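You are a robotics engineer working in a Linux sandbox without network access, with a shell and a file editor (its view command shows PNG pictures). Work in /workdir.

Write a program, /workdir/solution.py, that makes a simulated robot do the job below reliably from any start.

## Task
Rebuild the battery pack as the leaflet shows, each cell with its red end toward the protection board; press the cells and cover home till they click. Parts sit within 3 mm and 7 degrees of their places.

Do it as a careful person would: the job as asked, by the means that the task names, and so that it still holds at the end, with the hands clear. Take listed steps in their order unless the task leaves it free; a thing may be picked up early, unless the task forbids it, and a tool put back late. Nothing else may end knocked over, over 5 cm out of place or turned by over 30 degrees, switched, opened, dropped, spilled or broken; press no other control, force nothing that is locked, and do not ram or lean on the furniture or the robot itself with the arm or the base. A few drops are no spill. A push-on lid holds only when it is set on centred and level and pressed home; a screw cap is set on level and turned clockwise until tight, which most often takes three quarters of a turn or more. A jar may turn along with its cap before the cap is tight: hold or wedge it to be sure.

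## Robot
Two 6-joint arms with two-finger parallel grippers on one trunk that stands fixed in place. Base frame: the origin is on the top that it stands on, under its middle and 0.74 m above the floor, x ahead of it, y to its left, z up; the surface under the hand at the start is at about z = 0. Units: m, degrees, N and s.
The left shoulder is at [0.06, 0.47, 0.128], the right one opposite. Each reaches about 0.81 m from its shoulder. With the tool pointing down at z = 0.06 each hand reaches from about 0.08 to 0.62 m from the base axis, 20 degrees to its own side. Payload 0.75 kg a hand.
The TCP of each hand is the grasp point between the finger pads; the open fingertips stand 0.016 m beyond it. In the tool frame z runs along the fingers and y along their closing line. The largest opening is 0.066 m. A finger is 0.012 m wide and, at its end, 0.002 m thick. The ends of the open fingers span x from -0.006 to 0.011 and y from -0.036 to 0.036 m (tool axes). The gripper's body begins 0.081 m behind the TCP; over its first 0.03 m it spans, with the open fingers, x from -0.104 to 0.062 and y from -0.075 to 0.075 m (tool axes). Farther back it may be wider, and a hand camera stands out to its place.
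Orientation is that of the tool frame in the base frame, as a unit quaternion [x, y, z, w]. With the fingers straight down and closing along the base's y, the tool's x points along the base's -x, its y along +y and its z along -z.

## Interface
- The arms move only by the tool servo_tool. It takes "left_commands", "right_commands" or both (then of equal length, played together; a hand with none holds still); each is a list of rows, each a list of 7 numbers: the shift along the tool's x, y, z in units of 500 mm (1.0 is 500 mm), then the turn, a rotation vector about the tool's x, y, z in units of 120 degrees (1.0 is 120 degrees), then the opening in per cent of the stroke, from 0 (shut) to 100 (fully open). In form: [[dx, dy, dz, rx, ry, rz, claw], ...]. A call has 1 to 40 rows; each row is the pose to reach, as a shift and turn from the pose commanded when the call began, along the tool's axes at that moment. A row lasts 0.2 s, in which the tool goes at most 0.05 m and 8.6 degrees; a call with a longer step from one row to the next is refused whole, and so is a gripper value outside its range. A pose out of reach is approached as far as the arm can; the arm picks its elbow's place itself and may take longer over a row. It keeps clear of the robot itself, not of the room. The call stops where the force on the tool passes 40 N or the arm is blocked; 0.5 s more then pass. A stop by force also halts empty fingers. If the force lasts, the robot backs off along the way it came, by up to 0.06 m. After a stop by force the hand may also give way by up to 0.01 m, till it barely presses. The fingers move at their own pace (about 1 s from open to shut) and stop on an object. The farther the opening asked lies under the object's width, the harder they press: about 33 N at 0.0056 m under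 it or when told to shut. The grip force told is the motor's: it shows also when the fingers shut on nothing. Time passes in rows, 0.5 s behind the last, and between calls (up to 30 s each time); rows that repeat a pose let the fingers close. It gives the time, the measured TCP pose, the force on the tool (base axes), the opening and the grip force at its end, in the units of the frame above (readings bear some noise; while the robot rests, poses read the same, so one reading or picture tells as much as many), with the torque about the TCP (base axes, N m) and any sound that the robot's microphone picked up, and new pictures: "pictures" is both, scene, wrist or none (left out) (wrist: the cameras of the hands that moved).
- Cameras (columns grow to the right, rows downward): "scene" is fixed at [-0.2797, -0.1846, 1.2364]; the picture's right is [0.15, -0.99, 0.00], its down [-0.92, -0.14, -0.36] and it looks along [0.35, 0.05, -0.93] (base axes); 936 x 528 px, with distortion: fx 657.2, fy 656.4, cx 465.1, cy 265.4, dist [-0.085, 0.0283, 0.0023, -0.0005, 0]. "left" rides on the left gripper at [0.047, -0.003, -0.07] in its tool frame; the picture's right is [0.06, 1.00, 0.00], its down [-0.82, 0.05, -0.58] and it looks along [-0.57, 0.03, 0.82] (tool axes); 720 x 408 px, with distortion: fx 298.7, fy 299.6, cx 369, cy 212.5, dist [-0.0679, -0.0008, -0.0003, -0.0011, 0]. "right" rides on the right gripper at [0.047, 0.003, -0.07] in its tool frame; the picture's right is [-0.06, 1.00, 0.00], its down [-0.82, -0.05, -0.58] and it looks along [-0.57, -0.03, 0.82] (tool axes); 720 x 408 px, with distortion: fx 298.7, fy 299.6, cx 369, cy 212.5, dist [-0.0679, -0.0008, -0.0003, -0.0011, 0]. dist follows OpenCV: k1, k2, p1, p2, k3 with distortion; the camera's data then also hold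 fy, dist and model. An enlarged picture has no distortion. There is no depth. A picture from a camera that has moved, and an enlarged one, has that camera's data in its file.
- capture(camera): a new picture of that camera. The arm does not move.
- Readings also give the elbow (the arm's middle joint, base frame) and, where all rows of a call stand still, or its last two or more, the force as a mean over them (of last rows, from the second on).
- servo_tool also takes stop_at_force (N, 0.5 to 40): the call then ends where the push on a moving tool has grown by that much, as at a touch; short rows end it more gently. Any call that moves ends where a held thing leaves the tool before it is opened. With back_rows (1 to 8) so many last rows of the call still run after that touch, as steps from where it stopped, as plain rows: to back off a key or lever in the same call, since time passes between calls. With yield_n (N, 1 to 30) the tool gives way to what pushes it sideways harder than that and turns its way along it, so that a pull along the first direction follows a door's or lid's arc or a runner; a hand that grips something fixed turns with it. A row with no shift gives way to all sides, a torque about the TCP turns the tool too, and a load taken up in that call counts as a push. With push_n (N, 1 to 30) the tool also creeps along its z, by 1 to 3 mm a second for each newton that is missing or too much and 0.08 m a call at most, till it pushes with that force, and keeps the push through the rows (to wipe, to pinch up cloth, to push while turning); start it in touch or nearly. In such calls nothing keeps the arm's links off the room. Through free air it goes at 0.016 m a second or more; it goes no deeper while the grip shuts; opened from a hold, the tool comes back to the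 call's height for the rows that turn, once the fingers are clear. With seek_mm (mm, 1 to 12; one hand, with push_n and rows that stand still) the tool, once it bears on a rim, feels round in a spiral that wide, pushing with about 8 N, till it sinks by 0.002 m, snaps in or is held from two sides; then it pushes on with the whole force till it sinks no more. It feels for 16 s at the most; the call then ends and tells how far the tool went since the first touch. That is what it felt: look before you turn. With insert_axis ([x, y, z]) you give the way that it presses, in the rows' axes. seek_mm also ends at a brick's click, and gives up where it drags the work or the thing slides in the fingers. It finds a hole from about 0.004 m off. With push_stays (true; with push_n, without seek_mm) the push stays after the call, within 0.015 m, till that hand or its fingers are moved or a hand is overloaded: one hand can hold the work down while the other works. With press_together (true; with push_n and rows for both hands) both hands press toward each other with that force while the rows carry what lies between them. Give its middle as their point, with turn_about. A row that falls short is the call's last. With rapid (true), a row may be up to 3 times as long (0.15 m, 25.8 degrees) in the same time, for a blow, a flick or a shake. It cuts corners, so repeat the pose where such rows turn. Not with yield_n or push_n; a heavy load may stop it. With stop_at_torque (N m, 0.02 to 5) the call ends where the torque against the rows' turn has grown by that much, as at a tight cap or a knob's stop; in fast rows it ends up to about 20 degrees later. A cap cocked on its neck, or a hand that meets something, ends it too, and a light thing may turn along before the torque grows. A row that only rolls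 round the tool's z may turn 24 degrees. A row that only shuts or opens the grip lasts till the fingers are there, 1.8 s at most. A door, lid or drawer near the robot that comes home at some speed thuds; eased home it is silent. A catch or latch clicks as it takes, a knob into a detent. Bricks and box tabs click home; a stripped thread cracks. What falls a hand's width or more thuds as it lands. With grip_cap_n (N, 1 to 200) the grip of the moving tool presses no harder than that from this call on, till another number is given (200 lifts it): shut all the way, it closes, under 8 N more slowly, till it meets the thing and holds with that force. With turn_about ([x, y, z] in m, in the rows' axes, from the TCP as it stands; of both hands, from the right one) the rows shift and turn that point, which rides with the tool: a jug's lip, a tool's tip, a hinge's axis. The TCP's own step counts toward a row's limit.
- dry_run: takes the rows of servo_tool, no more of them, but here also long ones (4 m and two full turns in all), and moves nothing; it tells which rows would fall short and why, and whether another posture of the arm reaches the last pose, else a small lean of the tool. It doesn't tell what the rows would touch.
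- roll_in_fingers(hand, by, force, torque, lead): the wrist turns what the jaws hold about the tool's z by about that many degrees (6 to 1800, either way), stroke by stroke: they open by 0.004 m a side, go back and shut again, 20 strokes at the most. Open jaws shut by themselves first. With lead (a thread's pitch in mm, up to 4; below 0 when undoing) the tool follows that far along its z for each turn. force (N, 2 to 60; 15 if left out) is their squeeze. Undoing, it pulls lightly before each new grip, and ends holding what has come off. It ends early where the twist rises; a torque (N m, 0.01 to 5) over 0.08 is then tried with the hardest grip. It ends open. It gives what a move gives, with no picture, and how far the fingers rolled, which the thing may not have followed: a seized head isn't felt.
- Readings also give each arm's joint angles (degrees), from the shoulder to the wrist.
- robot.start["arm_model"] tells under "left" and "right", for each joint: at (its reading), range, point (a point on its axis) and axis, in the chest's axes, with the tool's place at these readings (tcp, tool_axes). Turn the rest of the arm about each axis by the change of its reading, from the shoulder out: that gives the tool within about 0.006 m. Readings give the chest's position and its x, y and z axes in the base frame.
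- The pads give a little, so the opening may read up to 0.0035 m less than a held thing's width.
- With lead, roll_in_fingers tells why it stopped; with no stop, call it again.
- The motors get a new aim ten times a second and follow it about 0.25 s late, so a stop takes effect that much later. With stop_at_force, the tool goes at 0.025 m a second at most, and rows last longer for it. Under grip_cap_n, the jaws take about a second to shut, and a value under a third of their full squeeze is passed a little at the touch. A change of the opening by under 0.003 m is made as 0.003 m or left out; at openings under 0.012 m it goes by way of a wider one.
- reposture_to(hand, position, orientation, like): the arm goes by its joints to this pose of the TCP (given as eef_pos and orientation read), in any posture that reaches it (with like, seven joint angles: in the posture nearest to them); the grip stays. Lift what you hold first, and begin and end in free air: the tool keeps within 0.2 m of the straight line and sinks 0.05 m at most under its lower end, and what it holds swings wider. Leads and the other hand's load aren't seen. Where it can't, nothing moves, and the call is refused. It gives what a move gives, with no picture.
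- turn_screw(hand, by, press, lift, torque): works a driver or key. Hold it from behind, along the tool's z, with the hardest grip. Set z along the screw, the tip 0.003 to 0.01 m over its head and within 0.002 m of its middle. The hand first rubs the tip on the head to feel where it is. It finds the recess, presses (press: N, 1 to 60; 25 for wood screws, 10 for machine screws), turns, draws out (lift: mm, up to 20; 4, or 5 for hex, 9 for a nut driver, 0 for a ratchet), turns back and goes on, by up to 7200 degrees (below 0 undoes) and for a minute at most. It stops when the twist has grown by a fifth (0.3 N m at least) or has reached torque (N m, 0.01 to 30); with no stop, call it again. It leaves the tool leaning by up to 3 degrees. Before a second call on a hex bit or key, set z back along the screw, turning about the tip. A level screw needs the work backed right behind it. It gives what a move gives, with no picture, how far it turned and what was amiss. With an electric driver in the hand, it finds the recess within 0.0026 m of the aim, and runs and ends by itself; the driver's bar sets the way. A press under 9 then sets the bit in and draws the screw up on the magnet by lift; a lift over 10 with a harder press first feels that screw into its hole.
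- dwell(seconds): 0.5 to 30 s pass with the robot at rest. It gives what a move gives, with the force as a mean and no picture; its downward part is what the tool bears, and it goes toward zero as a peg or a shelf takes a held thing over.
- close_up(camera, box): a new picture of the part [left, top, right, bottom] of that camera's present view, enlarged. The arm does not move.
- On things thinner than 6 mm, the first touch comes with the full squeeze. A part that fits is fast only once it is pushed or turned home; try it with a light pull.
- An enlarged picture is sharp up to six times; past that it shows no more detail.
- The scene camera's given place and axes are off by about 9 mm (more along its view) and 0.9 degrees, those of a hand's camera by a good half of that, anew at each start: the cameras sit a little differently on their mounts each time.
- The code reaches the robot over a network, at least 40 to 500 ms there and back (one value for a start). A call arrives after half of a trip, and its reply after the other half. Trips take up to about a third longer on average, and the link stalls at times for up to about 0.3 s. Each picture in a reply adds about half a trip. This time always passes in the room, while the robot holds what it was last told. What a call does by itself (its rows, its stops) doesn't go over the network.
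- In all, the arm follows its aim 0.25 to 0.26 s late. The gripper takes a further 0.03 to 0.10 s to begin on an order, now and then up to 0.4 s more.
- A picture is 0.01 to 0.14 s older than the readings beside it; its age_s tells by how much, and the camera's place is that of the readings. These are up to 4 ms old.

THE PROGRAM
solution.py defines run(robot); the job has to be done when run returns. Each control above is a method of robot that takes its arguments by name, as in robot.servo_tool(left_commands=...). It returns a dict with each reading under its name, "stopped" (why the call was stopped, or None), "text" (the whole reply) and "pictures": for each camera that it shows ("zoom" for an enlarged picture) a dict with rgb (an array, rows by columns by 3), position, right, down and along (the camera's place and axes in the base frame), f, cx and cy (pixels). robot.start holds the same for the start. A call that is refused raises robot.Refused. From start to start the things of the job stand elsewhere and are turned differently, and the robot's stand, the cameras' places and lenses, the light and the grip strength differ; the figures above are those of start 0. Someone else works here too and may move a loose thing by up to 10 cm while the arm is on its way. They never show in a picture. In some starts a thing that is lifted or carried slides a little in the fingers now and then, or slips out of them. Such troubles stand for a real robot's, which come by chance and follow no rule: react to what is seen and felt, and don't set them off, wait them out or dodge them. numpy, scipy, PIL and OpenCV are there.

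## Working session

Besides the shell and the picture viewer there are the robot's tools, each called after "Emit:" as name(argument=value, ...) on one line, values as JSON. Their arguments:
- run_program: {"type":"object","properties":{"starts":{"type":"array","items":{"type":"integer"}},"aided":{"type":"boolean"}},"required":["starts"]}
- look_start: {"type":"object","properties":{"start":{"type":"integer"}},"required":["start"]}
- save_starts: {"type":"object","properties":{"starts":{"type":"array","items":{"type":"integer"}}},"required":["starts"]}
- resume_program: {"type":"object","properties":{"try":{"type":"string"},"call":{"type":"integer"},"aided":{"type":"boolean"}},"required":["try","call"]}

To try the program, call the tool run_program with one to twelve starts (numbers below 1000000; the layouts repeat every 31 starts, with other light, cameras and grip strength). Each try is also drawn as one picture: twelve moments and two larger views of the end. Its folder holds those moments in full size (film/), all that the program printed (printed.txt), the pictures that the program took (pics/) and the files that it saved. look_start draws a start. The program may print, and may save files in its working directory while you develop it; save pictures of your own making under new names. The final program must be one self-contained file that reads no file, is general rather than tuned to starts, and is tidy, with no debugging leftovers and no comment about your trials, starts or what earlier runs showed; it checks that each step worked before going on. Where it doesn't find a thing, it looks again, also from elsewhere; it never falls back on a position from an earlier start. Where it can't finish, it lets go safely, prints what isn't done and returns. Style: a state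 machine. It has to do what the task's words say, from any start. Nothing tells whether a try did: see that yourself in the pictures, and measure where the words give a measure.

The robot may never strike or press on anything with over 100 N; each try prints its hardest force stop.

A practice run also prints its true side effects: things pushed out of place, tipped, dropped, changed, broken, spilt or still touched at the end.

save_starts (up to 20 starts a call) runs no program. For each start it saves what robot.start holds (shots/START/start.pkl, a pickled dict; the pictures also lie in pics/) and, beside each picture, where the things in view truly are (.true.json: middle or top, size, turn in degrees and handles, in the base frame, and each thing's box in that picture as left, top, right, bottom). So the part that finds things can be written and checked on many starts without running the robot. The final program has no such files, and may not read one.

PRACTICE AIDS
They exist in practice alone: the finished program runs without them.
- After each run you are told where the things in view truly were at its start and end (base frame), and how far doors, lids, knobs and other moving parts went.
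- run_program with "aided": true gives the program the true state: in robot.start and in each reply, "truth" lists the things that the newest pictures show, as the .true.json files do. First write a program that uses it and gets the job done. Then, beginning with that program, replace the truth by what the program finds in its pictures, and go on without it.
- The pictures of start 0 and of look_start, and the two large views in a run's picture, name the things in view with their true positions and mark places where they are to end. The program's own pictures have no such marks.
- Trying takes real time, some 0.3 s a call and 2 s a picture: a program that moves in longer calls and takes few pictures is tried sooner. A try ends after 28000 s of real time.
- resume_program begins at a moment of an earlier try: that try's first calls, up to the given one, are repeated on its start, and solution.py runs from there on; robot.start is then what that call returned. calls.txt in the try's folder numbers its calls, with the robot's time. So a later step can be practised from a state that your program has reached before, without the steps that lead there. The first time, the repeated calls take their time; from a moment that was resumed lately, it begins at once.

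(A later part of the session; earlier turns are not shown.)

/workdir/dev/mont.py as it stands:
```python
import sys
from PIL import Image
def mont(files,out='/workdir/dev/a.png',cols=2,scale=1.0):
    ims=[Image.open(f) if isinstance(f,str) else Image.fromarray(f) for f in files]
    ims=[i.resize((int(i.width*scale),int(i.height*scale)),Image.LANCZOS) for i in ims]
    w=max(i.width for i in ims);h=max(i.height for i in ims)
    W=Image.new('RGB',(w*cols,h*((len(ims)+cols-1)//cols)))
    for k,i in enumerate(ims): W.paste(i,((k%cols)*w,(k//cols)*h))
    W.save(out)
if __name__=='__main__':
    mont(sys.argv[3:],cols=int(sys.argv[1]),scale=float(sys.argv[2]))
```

```bash
cd /workdir; ls; wc -l src/*.py dev/*.py; cat src/00_head.py src/10_geom.py src/15_shapes.py
```

```text
dev
pics
runs
shots
solution.py
src
start0
    6 src/00_head.py
  143 src/10_geom.py
   42 src/15_shapes.py
  220 src/20_vision.py
   71 src/30_kin.py
  165 src/40_arm.py
   28 dev/ba.py
   17 dev/base.py
   46 dev/exp2.py
   41 dev/exp3.py
   21 dev/exp4.py
   79 dev/exp5.py
   15 dev/exp6.py
   42 dev/explib.py
   33 dev/fing.py
   31 dev/geo1.py
   51 dev/geo2.py
   57 dev/geo3.py
   47 dev/geo4.py
   46 dev/geo5.py
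   11 dev/mont.py
   53 dev/old_kin.py
    6 dev/show.py
    6 dev/t1.py
    8 dev/t10.py
   15 dev/t11.py
   26 dev/t2.py
   23 dev/t3.py
   24 dev/t3b.py
    6 dev/t4.py
   12 dev/t5.py
   16 dev/t6.py
   19 dev/t7.py
    5 dev/t8.py
   22 dev/t9.py
   29 dev/xlib.py
   63 dev/xlib2.py
 1545 total
import cv2
import numpy as np
from scipy import ndimage
from scipy.optimize import least_squares
from scipy.spatial.transform import Rotation

# ---------------------------------------------------------------- poses (millimetres, 4 x 4)

EX, EY, EZ = np.eye(3)


def unit(v):
    return np.asarray(v, float) / (np.linalg.norm(v) + 1e-12)


def rot(vector):
    """Rotation matrix of a rotation vector in radians."""
    return cv2.Rodrigues(np.asarray(vector, float).reshape(3, 1))[0]


def turn(axis, degrees):
    return rot(unit(axis) * np.radians(degrees))


def rotvec(matrix):
    return Rotation.from_matrix(matrix).as_rotvec()


def pose(place=(0, 0, 0), axes=None):
    T = np.eye(4)
    T[:3, 3] = place
    if axes is not None:
        T[:3, :3] = axes
    return T


def inv(T):
    return pose(-T[:3, :3].T @ T[:3, 3], T[:3, :3].T)


def move(T, points):
    return np.asarray(points, float) @ T[:3, :3].T + T[:3, 3]


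def step(six):
    """Pose of a shift (mm) and a rotation vector (radians)."""
    return pose(six[:3], rot(six[3:]))


def unstep(T):
    return np.r_[T[:3, 3], rotvec(T[:3, :3])]


def gap(A, B):
    """Distance in mm and angle in degrees between two poses."""
    d = unstep(inv(A) @ B)
    return np.linalg.norm(d[:3]), np.degrees(np.linalg.norm(d[3:]))


def blend(A, B, share):
    axes = A[:3, :3] @ rot(share * rotvec(A[:3, :3].T @ B[:3, :3]))
    return pose(A[:3, 3] + share * (B[:3, 3] - A[:3, 3]), axes)


def raised(T, height):
    return pose((0, 0, height)) @ T


def heading(direction):
    return np.degrees(np.arctan2(direction[1], direction[0]))


def squared(matrix):
    u, _, v = np.linalg.svd(matrix)
    return u @ v


class Solid:
    """A convex body between two rings of corners. 'tint' names the colour measure that is higher inside its outline."""

    def __init__(self, low, high, tint=None, only_top=False, hollow=False):
        self.low, self.high = np.array(low, float), np.array(high, float)
        self.tint, self.only_top, self.hollow = tint, only_top, hollow
        self.corners = np.vstack([self.low, self.high])
        self.middle = self.corners.mean(0)
        self.reach = np.linalg.norm(self.corners - self.middle, axis=1).max()
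        along = np.roll(self.low, -1, 0) - self.low
        cap = np.cross(along[0], along[1])
        normals = np.vstack([np.cross(along, self.high - self.low), cap, cap])
        normals /= np.linalg.norm(normals, axis=1, keepdims=True)
        anchors = np.vstack([self.low, self.low[0], self.high[0]])
        normals *= np.sign(((anchors - self.middle) * normals).sum(1))[:, None]
        self.normals, self.offsets = normals, (normals * anchors).sum(1)

    def at(self, T):
        return Solid(move(T, self.low), move(T, self.high), self.tint, self.only_top, self.hollow)

    def edges(self, eye):
        """Pairs of corner numbers that make the outline seen from a point."""
        n = len(self.low)
        front = self.normals @ eye > self.offsets
        i = np.arange(n)
        j = (i + 1) % n
        top = np.c_[i, j] + n
        if self.only_top:
            return top if front[-1] else top[:0]
        sides = front[:n]
        return np.vstack([np.c_[i, j][sides != front[-2]], top[sides != front[-1]],
                          np.c_[i, i + n][sides != np.roll(sides, 1)]])

    def hides(self, eye, points, margin=0.0):
        """Whether the lines of sight from the eye to the points pass through the body."""
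        room = self.offsets + margin - self.normals @ eye
        rate = (points - eye) @ self.normals.T
        rate[np.abs(rate) < 1e-9] = 1e-9
        cut = room / rate
        enter = np.where(rate < 0, cut, 0.0).max(1)
        leave = np.where(rate > 0, cut, 1.0).min(1)
        return (enter < leave) & (enter < 0.995)

    def depth(self, points):
        """How far outside (above zero) or inside (below zero) the points lie."""
        return (points @ self.normals.T - self.offsets).max(-1)


def block(x, y, z, tint=None, only_top=False, taper=(0, 0), hollow=False):
    def ring(dx, dy, height):
        return [(x[0] + dx, y[0] + dy, height), (x[1] - dx, y[0] + dy, height),
                (x[1] - dx, y[1] - dy, height), (x[0] + dx, y[1] - dy, height)]
    return Solid(ring(0, 0, z[0]), ring(*taper, z[1]), tint, only_top, hollow)


def span(middle, size):
    return middle - size / 2, middle + size / 2


def rod(x, radius, tint=None, sides=36):
    """A cylinder along x."""
    a = np.linspace(0, 2 * np.pi, sides, endpoint=False)
    return Solid(*[np.c_[np.full(sides, end), radius * np.cos(a), radius * np.sin(a)] for end in x], tint)


def post(x, y, z, radius, tint=None, only_top=False, sides=20):
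    """A cylinder along z."""
    a = np.linspace(0, 2 * np.pi, sides, endpoint=False)
    return Solid(*[np.c_[x + radius * np.cos(a), y + radius * np.sin(a), np.full(sides, end)] for end in z],
                 tint, only_top)


# ---------------------------------------------------------------- the parts
# The work frame is the shell's: x toward the protection board, z up from the table.

BOARD_TOP = 5.0
CELL_RADIUS = 9.0
SLOT_X = (56.0, -13.0, -82.0)
ROW_Y = 15.0
PCB_SEAT = pose((104.2, 0, 18.5), turn(EZ, 90))
COVER_SEAT = pose((0, 0, 19.0))
SIDES = (-1, 1)

CELL = [rod((-32.5, 21.5), CELL_RADIUS, "green"), rod((21.5, 32.5), CELL_RADIUS, "red")]
PCB = [block((-22, 22), (-9, 9), (0, 1.6), "green"),
       block((-11, 11), (-4.85, 4.85), (1.6, 19.3)),
       *[post(side * 17.5, 0, (1.6, 1.7), 2.36, "red", True) for side in SIDES]]
COVER = [block((-121, 121), (-28.9, 28.9), (0, 17.8), "dark"),
         block((-71, 42), (-19, 19), (17.8, 18), "light", True)]
JIG = [block((-136, 136), (-41.8, 41.8), (BOARD_TOP, 14.1), "grey", True),
       block((-121.2, 121.2), (-28.7, 28.7), (14.1, 19.1), "dark", hollow=True),
       *[block(sorted((a * 121, a * 132.2)), span(b * 14.1, 15.8), (14.1, 17.7), "red")
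         for a in SIDES for b in SIDES]]
FITTINGS = [solid for x in SLOT_X for side in SIDES for solid in (
    block(span(x + 13.1, 9.5), span(side * ROW_Y, 9.5), (16.8, 16.9), "red", True),
    block(span(x + 34.6, 3.3), span(side * ROW_Y, 13.4), (16.9, 31), "red"))]
CLIPS = [block(span(x + side * 23, 7), (-5.7, 5.7), (17, 27)) for x in SLOT_X for side in SIDES]



TIP = np.array([3.0, 0.0, 16.0])  # midway between the fingertips, in the tool's frame
STROKE = 66.0


def fingers(opening):
    """The ends of both fingers in the tool's frame, then their roots, which only hide things."""
    def ring(side, up, back, front, inner, outer):
        inner, outer = side * (opening / 2 + inner), side * (opening / 2 + outer)
        return TIP + [(back, inner, -up), (front, inner, -up), (front, outer, -up), (back, outer, -up)]
    ends = [Solid(ring(s, 0, -5, 5, -0.05, 1.5), ring(s, 30, -15.7, 10.87, 2.97, 15.34), "dark") for s in SIDES]
    roots = [Solid(ring(s, 26, -18, 13, 0, 18), ring(s, 78, -36, 25, 1, 48)) for s in SIDES]
    return ends + roots
```

```bash
cd /workdir; cat src/20_vision.py src/30_kin.py
```

```text
# ---------------------------------------------------------------- fitting outlines of known shapes to pictures

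GAMMA = 1.0
TINTS = {"red": (1, -1, 0), "green": (-0.5, 1, -0.5), "grey": (-1, 0, 1), "dark": None, "light": None}


class View:
    """An undistorted picture with its lens."""

    def __init__(self, picture):
        self.rgb = np.asarray(picture["rgb"], np.float32)
        self.f = float(picture["f"])
        self.centre = np.array([picture["cx"], picture["cy"]], float)
        self.size = np.array(self.rgb.shape[1::-1])
        axes = squared(np.c_[picture["right"], picture["down"], picture["along"]])
        self.told = pose(np.array(picture["position"]) * 1000, axes)
        self.smooth = cv2.GaussianBlur(self.rgb, (0, 0), 0.6)

    def pixels(self, points):
        return points[..., :2] / np.maximum(points[..., 2:], 1.0) * self.f + self.centre

    def rays(self, pixels):
        flat = (np.asarray(pixels, float) - self.centre) / self.f
        return np.concatenate([flat, np.ones_like(flat[..., :1])], -1)

    def holds(self, pixels, border=2):
        return ((pixels > border) & (pixels < self.size - 1 - border)).all(-1)

    def sample(self, pixels, image=None):
        grid = np.asarray(pixels, np.float32)
        return cv2.remap(self.smooth if image is None else image, grid[..., 0], grid[..., 1], cv2.INTER_LINEAR,
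                         borderMode=cv2.BORDER_REPLICATE)


def close_up(robot, camera, points=None):
    """A camera's whole view without distortion, or the part that holds some points given in the camera's frame."""
    lens = robot.start["pictures"][camera]
    size = np.array(lens["rgb"].shape[1::-1], float)
    corner, part = np.zeros(2), size
    if points is not None:
        flat = np.clip(points[:, :2] / np.maximum(points[:, 2:], 10), -1.3, 1.3)
        flat *= 1 + lens.get("dist", [0])[0] * (flat ** 2).sum(1, keepdims=True)
        pixels = np.clip(flat * lens["f"] + (lens["cx"], lens["cy"]), 0, size)
        part = size * np.clip((np.ptp(pixels, axis=0) / size).max(), 1 / 6, 1)
        corner = np.clip((pixels.min(0) + pixels.max(0) - part) / 2, 0, size - part)
    box = [int(round(edge)) for edge in (*corner, *(corner + part))]
    return View(robot.close_up(camera=camera, box=box)["pictures"]["zoom"])


def measure(rgb, tint):
    total = rgb.sum(-1)
    if tint in ("dark", "light"):
        return np.log(total + 40) * (0.2 if tint == "light" else -0.2)
    return rgb @ np.array(TINTS[tint], np.float32) / (total + 30)


def outline(view, solids, T, blockers=(), spacing=4.0):
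    """Points on the visible outlines of solids at pose T in the camera's frame.

    Gives rows of: the solid's number, its two corner numbers, the share along that edge; then points and directions.
    Blockers are solids in the camera's frame that may stand in the way."""
    eye = inv(T)[:3, 3]
    tags, points, tangents = [], [], []
    for k, solid in enumerate(solids):
        pairs = solid.edges(eye) if solid.tint else []
        if not len(pairs):
            continue
        a, b = solid.corners[pairs[:, 0]], solid.corners[pairs[:, 1]]
        ends = move(T, a), move(T, b)
        length = np.linalg.norm(view.pixels(ends[0]) - view.pixels(ends[1]), axis=1)
        total = np.cumsum(np.minimum(length, 1200)) / spacing
        count = np.diff(np.r_[0, np.round(total)]).astype(int)
        edge = np.repeat(np.arange(len(pairs)), count)
        share = (np.arange(len(edge)) - np.repeat(np.cumsum(count) - count, count) + 0.5) / count[edge]
        tags.append(np.c_[np.full(len(edge), k), pairs[edge], share])
        points.append(a[edge] + share[:, None] * (b - a)[edge])
        tangents.append(((b - a) / np.linalg.norm(b - a, axis=1, keepdims=True))[edge])
    if not tags:
        return np.zeros((0, 4)), np.zeros((0, 3)), np.zeros((0, 3))
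    tags, points, tangents = np.vstack(tags), np.vstack(points), np.vstack(tangents)
    seen = move(T, points)
    keep = (seen[:, 2] > 20) & view.holds(view.pixels(seen), 4)
    tags, points, tangents, seen = tags[keep], points[keep], tangents[keep], seen[keep]
    keep = np.ones(len(points), bool)
    for k, solid in enumerate(solids):
        if not solid.hollow:
            keep &= ~(solid.hides(eye, points, -0.05) & (tags[:, 0] != k))
    for solid in blockers:
        keep &= ~solid.hides(np.zeros(3), seen, 1.0)
    return tags[keep], points[keep], tangents[keep]


def match(view, solids, T, reach, blockers=(), spacing=4.0):
    """Looks across each outline point, up to 'reach' pixels, for the edge that belongs there."""
    tags, points, tangents = outline(view, solids, T, blockers, spacing)
    if not len(points):
        return tags, points, np.zeros((0, 2)), np.zeros((0, 2)), np.zeros(0)
    owner = tags[:, 0].astype(int)
    here = view.pixels(move(T, points))
    along = view.pixels(move(T, points + 0.1 * tangents)) - here
    along /= np.linalg.norm(along, axis=1, keepdims=True) + 1e-12
    inward = along[:, ::-1] * (1, -1)
    middles = np.array([s.high.mean(0) if s.only_top else s.middle for s in solids])
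    inward *= np.sign(((view.pixels(move(T, middles))[owner] - here) * inward).sum(1))[:, None]
    half = int(np.ceil(reach)) + 2
    across = np.arange(-half, half + 1)
    line = here[:, None] + across[None, :, None] * inward[:, None]
    colours = sum(view.sample(line + s * along[:, None]) for s in (-1.5, 0.0, 1.5)) / 3
    level = np.zeros(colours.shape[:2], np.float32)
    for tint in {solids[k].tint for k in set(owner)}:
        mine = np.array([s.tint == tint for s in solids])[owner]
        level[mine] = measure(colours[mine], tint)
    rise = (level[:, 2:] - level[:, :-2]) * view.holds(line[:, 1:-1], 1)
    inner = rise[:, 1:-1]
    peak = (inner >= rise[:, :-2]) & (inner >= rise[:, 2:])
    best = np.argmax(np.minimum(inner, 0.2) * peak * np.exp(-0.5 * (across[2:-2] / reach) ** 2), 1)
    rows = np.arange(len(best))
    strength = np.clip((inner[rows, best] - 0.015) / 0.03, 0, 1) * peak[rows, best]
    near = colours[rows[:, None], np.clip(best[:, None] + np.arange(-1, 6), 0, 2 * half)] ** GAMMA
    return tags, points, inward, here + (across[2:-2][best] + steepest(near))[:, None] * inward, strength


def steepest(colours):
    """Where, from the middle of seven samples across an edge, the one colour turns fastest into the other."""
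    mix = (colours * (colours[:, 5] - colours[:, 1])[:, None]).sum(-1)
    rise = mix[:, 2:] - mix[:, :-2]
    best = np.argmax(rise[:, 1:4], 1)
    low, top, high = (rise[np.arange(len(best)), best + k] for k in range(3))
    return best - 1 + np.clip(0.5 * (low - high) / np.minimum(low - 2 * top + high, -1e-9), -0.5, 0.5)


class Fit:
    """The pose of a shape in the camera's frame, the share of its outline that was found, and how firm the pose is."""

    def __init__(self, T, found, owner, hinge, firmness):
        self.T, self.found, self.owner, self.hinge, self.firmness = T, found, owner, hinge, firmness
        self.count = len(found)
        self.support = float(found.mean()) if self.count else 0.0

    def good(self, support, count=40):
        return self.support >= support and self.count >= count


def fit_outline(views, solids, T, doubt, reaches, blockers=(), pivot=(0, 0, 0), spacing=4.0):
    """Refines a shape's pose. 'doubt' bounds it (mm and degrees, in the shape's axes about the pivot);
    'reaches' are the search widths of the rounds, in mm at the pivot."""
    hinge = pose(pivot)
    start = T
    stiffness = np.diag(1 / (np.array(doubt, float) * ([1] * 3 + [np.pi / 180] * 3)) ** 2)
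    firmness = np.zeros((6, 6))
    for reach in reaches:
        scale = 1 / max(np.linalg.norm(move(T, pivot)), 60)
        widths = [max(reach * view.f * scale, 2.0) for view in views]
        pairs = [match(view, solids, T, width, blockers, spacing) for view, width in zip(views, widths)]
        for narrow in (1.0, 0.7, 0.5, 0.35, 0.35):
            firmness, pull = np.zeros((6, 6)), np.zeros(6)
            for view, width, (_, points, inward, target, strength) in zip(views, widths, pairs):
                seen = move(T, points)
                miss = ((target - view.pixels(seen)) * inward).sum(1)
                bound = max(width * narrow, 1.3)
                weight = strength * np.clip(1 - (miss / bound) ** 2, 0, 1) ** 2 / max(bound, 2.0) ** 2
                slope = np.c_[inward, -(inward * seen[:, :2]).sum(1) / seen[:, 2]] * (view.f / seen[:, 2:])
                slope = slope @ T[:3, :3]
                J = np.c_[slope, np.cross(points - pivot, slope)]
                firmness += J.T @ (J * weight[:, None])
                pull += J.T @ (weight * miss)
            drift = unstep(inv(start @ hinge) @ T @ hinge)
            T = T @ hinge @ step(np.linalg.solve(firmness + stiffness, pull - stiffness @ drift)) @ inv(hinge)
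    found, owner = [], []
    for view in views:
        width = max(0.5 * view.f / max(np.linalg.norm(move(T, pivot)), 60), 1.2)
        tags, points, inward, target, strength = match(view, solids, T, 2 * width, blockers, spacing)
        miss = ((target - view.pixels(move(T, points))) * inward).sum(1)
        found.append((np.abs(miss) < width) & (strength > 0.25))
        owner.append(tags[:, 0].astype(int))
    return Fit(T, np.concatenate(found), np.concatenate(owner), hinge, firmness)


def tint_maps(image, solids, blur):
    return {tint: cv2.GaussianBlur(measure(image, tint).astype(np.float32), (0, 0), blur)
            for tint in {s.tint for s in solids} if tint}


def probes(view, solids, T, width, blockers=(), spacing=8.0):
    """Outline points with the image offset that leads 'width' mm inward from each, and their tints."""
    tags, points, tangents = outline(view, solids, T, blockers, spacing)
    owner = tags[:, 0].astype(int)
    seen = move(T, points)
    here = view.pixels(seen)
    along = view.pixels(move(T, points + 0.1 * tangents)) - here
    inward = along[:, ::-1] * (1, -1) / (np.linalg.norm(along, axis=1, keepdims=True) + 1e-12)
    middles = np.array([s.high.mean(0) if s.only_top else s.middle for s in solids])
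    inward *= np.sign(((view.pixels(move(T, middles))[owner] - here) * inward).sum(1))[:, None]
    return points, inward * np.maximum(width * view.f / seen[:, 2:], 1.2), np.array([s.tint for s in solids])[owner]


def slide(view, solids, T, shifts, turns=(0,), lifts=(0,), pitch=2.0, blockers=(), pivot=(0, 0, 0)):
    """Tries a shape at a grid of places round T (in its own x and y, up to 'shifts' mm) and gives the best."""
    pixel = view.f / max(np.linalg.norm(move(T, pivot)), 60)
    points, inward, tints = probes(view, solids, T, 0.8 * pitch, blockers, max(3 * pixel, 4))
    if len(points) < 10:
        return T
    maps = tint_maps(view.rgb, solids, max(0.45 * pitch * pixel, 0.6))
    grid = np.stack(np.meshgrid(*[np.arange(-s, s + 0.01, pitch) for s in shifts], [0.0]), -1).reshape(-1, 3)
    best = (-np.inf, T)
    for angle in turns:
        for lift in lifts:
            base = T @ pose(np.add(pivot, (0, 0, lift)), turn(EZ, angle)) @ pose(np.negative(pivot))
            at = view.pixels(move(base, points)[None] + (grid @ base[:3, :3].T)[:, None])
            score = np.zeros(len(grid))
            for tint in set(tints):
                mine = tints == tint
                rise = (view.sample(at[:, mine] + inward[mine], maps[tint])
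                        - view.sample(at[:, mine] - inward[mine], maps[tint]))
                score += (np.clip(rise, -0.05, 0.15) * view.holds(at[:, mine])).sum(1)
            if score.max() > best[0]:
                best = (score.max(), base @ pose(grid[score.argmax()]))
    return best[1]


# ---------------------------------------------------------------- arm kinematics

MOVING = [0, 1, 3, 4, 5, 6]
WAIST_LIMIT = 76.4  # beyond it the arm would meet the robot's body


def spin(axis, angles):
    """Rotation matrices about one axis, for any array of angles in radians."""
    cross = np.cross(np.eye(3), axis)
    angles = np.asarray(angles)[..., None, None]
    return np.eye(3) + np.sin(angles) * cross + (1 - np.cos(angles)) * (cross @ cross)


def apply(matrices, vectors):
    return np.einsum("...ij,...j->...i", matrices, vectors)


def angle_about(axis, u, v):
    return np.arctan2(np.cross(u, v) @ axis, (u * v).sum(-1) - (u @ axis) * (v @ axis))


class Chain:
    """The six joints of an arm, as the robot's model tells them. Angles in degrees, places in the base frame."""

    def __init__(self, model, start):
        chest = pose(np.array(start["chest position"]) * 1000, squared(np.array(start["chest axes"], float).T))
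        self.zero = np.array(model["at"], float)[MOVING]
        self.limits = np.array(model["range"], float)[MOVING]
        self.limits[0] = -WAIST_LIMIT, WAIST_LIMIT
        self.points = move(chest, np.array(model["point"])[MOVING] * 1000)
        self.axes = np.array([chest[:3, :3] @ unit(model["axis"][k]) for k in MOVING])
        self.tool = chest @ pose(np.array(model["tcp"]) * 1000, squared(np.array(model["tool_axes"], float).T))

    def at(self, q):
        """The tool's poses for any array of joint angles."""
        angles = np.radians(q - self.zero)
        T = np.tile(self.tool, angles.shape[:-1] + (1, 1))
        for k in reversed(range(6)):
            T[..., :3, 3] -= self.points[k]
            T[..., :3, :] = spin(self.axes[k], angles[..., k]) @ T[..., :3, :]
            T[..., :3, 3] += self.points[k]
        return T

    def jacobian(self, q):
        """The tool's shift (mm) and turn (radians) per degree of each joint."""
        here, *there = self.at(q + np.vstack([np.zeros(6), 0.1 * np.eye(6)]))
        return 10 * np.array([np.r_[T[:3, 3] - here[:3, 3], rotvec(T[:3, :3] @ here[:3, :3].T)] for T in there]).T

    def solve(self, T):
        """Joint angles for any array of tool poses, whatever their limits; not a number where out of reach."""
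        a, (_, shoulder, elbow, _, wrist, _) = self.axes, self.points
        whole = T @ inv(self.tool)
        aim = apply(whole[..., :3, :3], wrist) + whole[..., :3, 3] - shoulder
        upper, lower = elbow - shoulder, wrist - elbow
        waist = angle_about(a[0], upper + lower, aim)
        aim = apply(spin(a[0], -waist), aim)
        cosine = ((aim ** 2).sum(-1) - upper @ upper - lower @ lower) / (2 * np.sqrt((upper @ upper) * (lower @ lower)))
        bent = angle_about(a[2], upper, lower)
        bend = np.sign(bent) * np.arccos(np.where(np.abs(cosine) < 1, cosine, np.nan)) - bent
        lift = angle_about(a[1], upper + apply(spin(a[2], bend), lower), aim)
        rest = spin(a[2], -bend) @ spin(a[1], -lift) @ spin(a[0], -waist) @ whole[..., :3, :3]
        pointing, cocked = apply(rest, a[5]), angle_about(a[4], a[3], a[5])
        pitch = np.sign(cocked) * np.arccos(np.clip(pointing @ a[3], -1, 1)) - cocked
        twist = angle_about(a[3], apply(spin(a[4], pitch), a[5]), pointing)
        roll = angle_about(a[5], a[4], apply(spin(a[4], -pitch) @ spin(a[3], -twist) @ rest, a[4]))
        q = self.zero + np.degrees(np.stack([waist, lift, bend, twist, pitch, roll], -1))
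        return (q + 180) % 360 - 180

    def room(self, q):
        """Degrees left to the nearest joint limit; below zero also where out of reach."""
        return np.nan_to_num(np.minimum(q - self.limits[:, 0], self.limits[:, 1] - q).min(-1), nan=-90.0)
```

```bash
cd /workdir; cat src/40_arm.py; cat dev/base.py dev/show.py
```

```text
# ---------------------------------------------------------------- moving an arm with soft, sticky joints

ROW_UNITS = np.array([1 / 500] * 3 + [np.degrees(1) / 120] * 3)
DEGREES = np.array([1] * 3 + [np.pi / 180] * 3)
PLAY = np.array([0.23, 0.62, 0.24, 0.12, 0.1, 0.25])  # degrees by which friction keeps each joint behind its aim
STIFFNESS = np.array([43, 350, 340, 12, 40, 12])  # N m a radian


class Arm:
    """One arm. 'q' holds the joints' readings and 'aim' the angles commanded; true poses are in the work frame."""

    def __init__(self, robot, side):
        self.robot, self.side = robot, side
        self.sign = 1 if side == "right" else -1
        self.chain = Chain(robot.start["arm_model"][side], robot.start)
        self.base, self.offsets = np.eye(4), np.zeros(6)
        self.read(robot.start)
        self.told_mount = self.mount = inv(self.chain.at(self.q)) @ View(robot.start["pictures"][side]).told
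        self.aim, self.way, self.play = self.chain.zero.copy(), np.zeros(6), PLAY.copy()
        self.opening = STROKE
        self.heard = ""

    def read(self, reply):
        """Takes the readings in; the TCP's place refines the rounded angles."""
        rounded = np.array(reply[f"{self.side}_joint angles"], float)[MOVING]
        J = self.chain.jacobian(rounded)[:3]
        miss = np.array(reply[f"{self.side}_eef_pos"]) * 1000 - self.chain.at(rounded)[:3, 3]
        self.q = rounded + J.T @ np.linalg.solve(J @ J.T + 3 * np.eye(3), miss)
        self.width = reply[f"{self.side}_gripper_width"] * 1000
        self.force = np.array(reply.get(f"{self.side}_mean force", reply[f"{self.side}_ft_force"]), float)

    def tool(self, q=None):
        return self.base @ self.chain.at((self.q if q is None else q) + self.offsets)

    def camera(self):
        return self.tool() @ self.mount

    def solve(self, T):
        return self.chain.solve(inv(self.base) @ T) - self.offsets

    def rows(self, aims):
        here = inv(self.chain.at(self.aim))
        return [[*map(float, unstep(here @ T) * ROW_UNITS), 100 * self.opening / STROKE] for T in self.chain.at(aims)]

    def send(self, aims, **options):
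        """Plays one row for each set of angles; tells whether all of them were played."""
        reply = self.robot.servo_tool(**{f"{self.side}_commands": self.rows(np.array(aims))}, **options)
        self.read(reply)
        self.reply = reply
        self.heard += reply["text"].lower()
        whole = not reply["stopped"] and "short" not in reply["text"]
        self.aim = np.array(aims[-1]) if whole else self.q + self.way * self.play
        return whole

    def follow(self, path, rest=1):
        """Leads the readings along a path of joint angles, crossing each joint's play wherever it turns back."""
        lead, last, aims = self.aim - self.q, self.q, []
        for q in path:
            way = np.where(np.abs(q - last) > 0.06, np.sign(q - last), 0)
            lead = lead + np.where(way != 0, way - self.way, 0) * self.play
            self.way, last = np.where(way != 0, way, self.way), np.where(way != 0, q, last)
            aims.append(np.clip(last + lead, *self.chain.limits.T))
        aims += aims[-1:] * rest
        return all(self.send(part) for part in np.array_split(aims, -(-len(aims) // 20)))

    def nudge(self, q):
        """A small step, from which the arm learns the play of the joints that turn back."""
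        before, lead, way = self.q, self.aim - self.q, self.way
        whole = self.follow([q])
        turned = (self.way * way < 0) & whole
        felt = 0.47 * self.way * (self.aim - self.q - lead)
        felt = np.where(np.abs(self.q - before) > 0.12, felt, np.maximum(1.15 * felt, self.play))
        self.play = np.where(turned, np.clip(0.7 * self.play + 0.3 * felt, 0.5 * PLAY, 1.8 * PLAY), self.play)

    def correction(self, miss, care):
        """The step of waist, shoulder and elbow that promises the least miss; a joint that turns back is less sure."""
        J = care[:, None] * (self.base[:3, :3] @ self.chain.jacobian(self.q)[:3])
        best = (np.sum((care * miss) ** 2), np.zeros(6))
        for joints in ([0], [1], [2], [0, 1], [0, 2], [1, 2], [0, 1, 2]):
            change = np.zeros(6)
            change[joints] = np.linalg.lstsq(J[:, joints], care * miss, rcond=None)[0]
            scatter = np.where(change != 0, 0.055 + 0.2 * self.play * (change * self.way < 0), 0)
            cost = np.sum((care * miss - J @ change) ** 2) + np.sum((J * scatter) ** 2)
            if cost < best[0] and np.abs(change[joints]).min() > 0.06:
                best = (cost, change)
        return best[1]

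    def settle(self, T, across=0.8, height=1.2, angle=1.2, tries=6):
        """Corrects what friction and sag have left of the way to a nearby pose; tells whether it got there."""
        care = across / np.array([across, across, height])
        for attempt in range(tries + 1):
            miss, turned = move(T, TIP) - move(self.tool(), TIP), gap(self.tool(), T)[1]
            if np.linalg.norm(care * miss) < across and turned < angle:
                return True
            change = self.solve(T) - self.q if turned > angle else self.correction(miss, care)
            if attempt == tries or not 0 < np.abs(change).max() < 8:
                return False
            self.nudge(self.q + change)

    def bear(self, load):
        """The lead of each joint, in degrees, that makes the tool press down with a force."""
        J = self.chain.jacobian(self.q)
        return -load * J[2] * np.degrees(1) ** 2 / 1000 / STIFFNESS

    def line(self, T, pace=8.0):
        """Joint angles along the straight way to a pose."""
        here = self.tool()
        distance, angle = gap(here, T)
        count = int(max(distance / pace, angle / 4)) + 1
        return self.solve(np.array([blend(here, T, share) for share in np.linspace(0, 1, count + 1)[1:]]))

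    def sweep(self, start, end):
        """Joint angles along the even way between two postures, in steps that fit a row and slow down at the end."""
        poses = self.tool(np.linspace(start, end, 13))
        distance, angle = np.max([gap(A, B) for A, B in zip(poses, poses[1:])], 0) * 12
        count = int(max(distance / 30, angle / 6)) + 1
        shares = np.r_[0.4, np.arange(1, count), count - 0.35, count - 0.1, count] / count
        return start + shares[:, None] * (end - start)

    def grip(self, opening):
        self.opening = opening
        self.send([self.aim] * 2)

    def look(self, points=None):
        """A picture of the hand's camera, enlarged to some points of the work frame if given."""
        return close_up(self.robot, self.side, None if points is None else move(inv(self.camera()), points))

    def blinds(self):
        """The fingers in the camera's frame."""
        return [solid.at(inv(self.mount)) for solid in fingers(self.width)]


class Calibration:
    """Works out where the base stands, and each arm's joint offsets and camera mount, from what the hands see."""

    DOUBT = np.r_[15, 15, 0.5, 0.05, 0.05, 1.5, np.tile([2.0] * 6 + [5.0] * 3 + [0.5] * 3, 2)]
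    FLOOR = np.diag((np.array([0.35] * 3 + [0.12] * 3) * DEGREES) ** 2)

    def __init__(self, arms, base):
        self.arms, self.base = arms, base
        self.sights, self.tips = [], {}
        self.x = np.zeros(len(self.DOUBT))
        self.adopt(self.x)

    def adopt(self, x):
        for arm, own in zip(self.arms, x[6:].reshape(2, 12)):
            arm.base = self.base @ step(x[:6] * DEGREES)
            arm.offsets, arm.mount = own[:6], arm.told_mount @ step(own[6:] * DEGREES)

    def add(self, arm, fit):
        spread = np.linalg.inv(fit.firmness + 1e-4 * np.eye(6)) + self.FLOOR
        self.sights.append((arm, arm.q, inv(fit.T @ fit.hinge), fit.hinge, np.linalg.inv(np.linalg.cholesky(spread))))

    def misses(self, x):
        self.adopt(x)
        sights = [weight @ unstep(seen @ inv(arm.tool(q) @ arm.mount) @ hinge) for arm, q, seen, hinge, weight in self.sights]
        tips = [(move(inv(arm.mount), TIP) - seen) / 0.15 for arm, seen in self.tips.items()]
        return np.concatenate([x / self.DOUBT, *sights, *tips])

    def solve(self):
        self.x = least_squares(self.misses, self.x, loss="soft_l1", f_scale=2.0, x_scale=self.DOUBT, max_nfev=15,
                               ftol=1e-4).x
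        self.adopt(self.x)
import glob,pickle,sys,time,json,os
def load(upto='99'):
    src=''.join(open(f).read() for f in sorted(glob.glob('/workdir/src/*.py')) if os.path.basename(f)[:2]<=upto)
    g={}; exec(compile(src,'solution','exec'),g); return g
globals().update({k:v for k,v in load(os.environ.get('UPTO','99')).items() if k!='__builtins__'})
np.set_printoptions(precision=2,suppress=True,linewidth=170)
from PIL import Image
sys.path.insert(0,'/workdir/dev')
from mont import mont
def overlay(view,solids,T,blockers=(),up=1,img=None,reach=3):
    if img is None: img=cv2.resize(view.rgb.astype(np.uint8),None,fx=up,fy=up,interpolation=cv2.INTER_CUBIC)
    tags,points,inward,target,strength=match(view,solids,T,reach,blockers)
    px=view.pixels(move(T,points)); miss=((target-px)*inward).sum(1)
    for p,m,s in zip(px,miss,strength):
        q=np.round((p+0.5)*up-0.5).astype(int)
        cv2.rectangle(img,tuple(map(int,q)),tuple(map(int,q+(up>1))),(0,255,0) if (abs(m)<1.2 and s>.25) else (255,0,255),-1)
    return img
from base import *
L=pickle.load(open(sys.argv[1]+'/log.pkl','rb'))
if isinstance(L,dict): L=L['pics']
if len(sys.argv)==2: print([(i,e['name']) for i,e in enumerate(L)]); sys.exit()
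pick=[L[int(a)] if a.lstrip('-').isdigit() else [e for e in L if e['name']==a][0] for a in sys.argv[2:]]
mont([(255*(e['pic']['rgb']/255)**0.7).astype(np.uint8) for e in pick])
```

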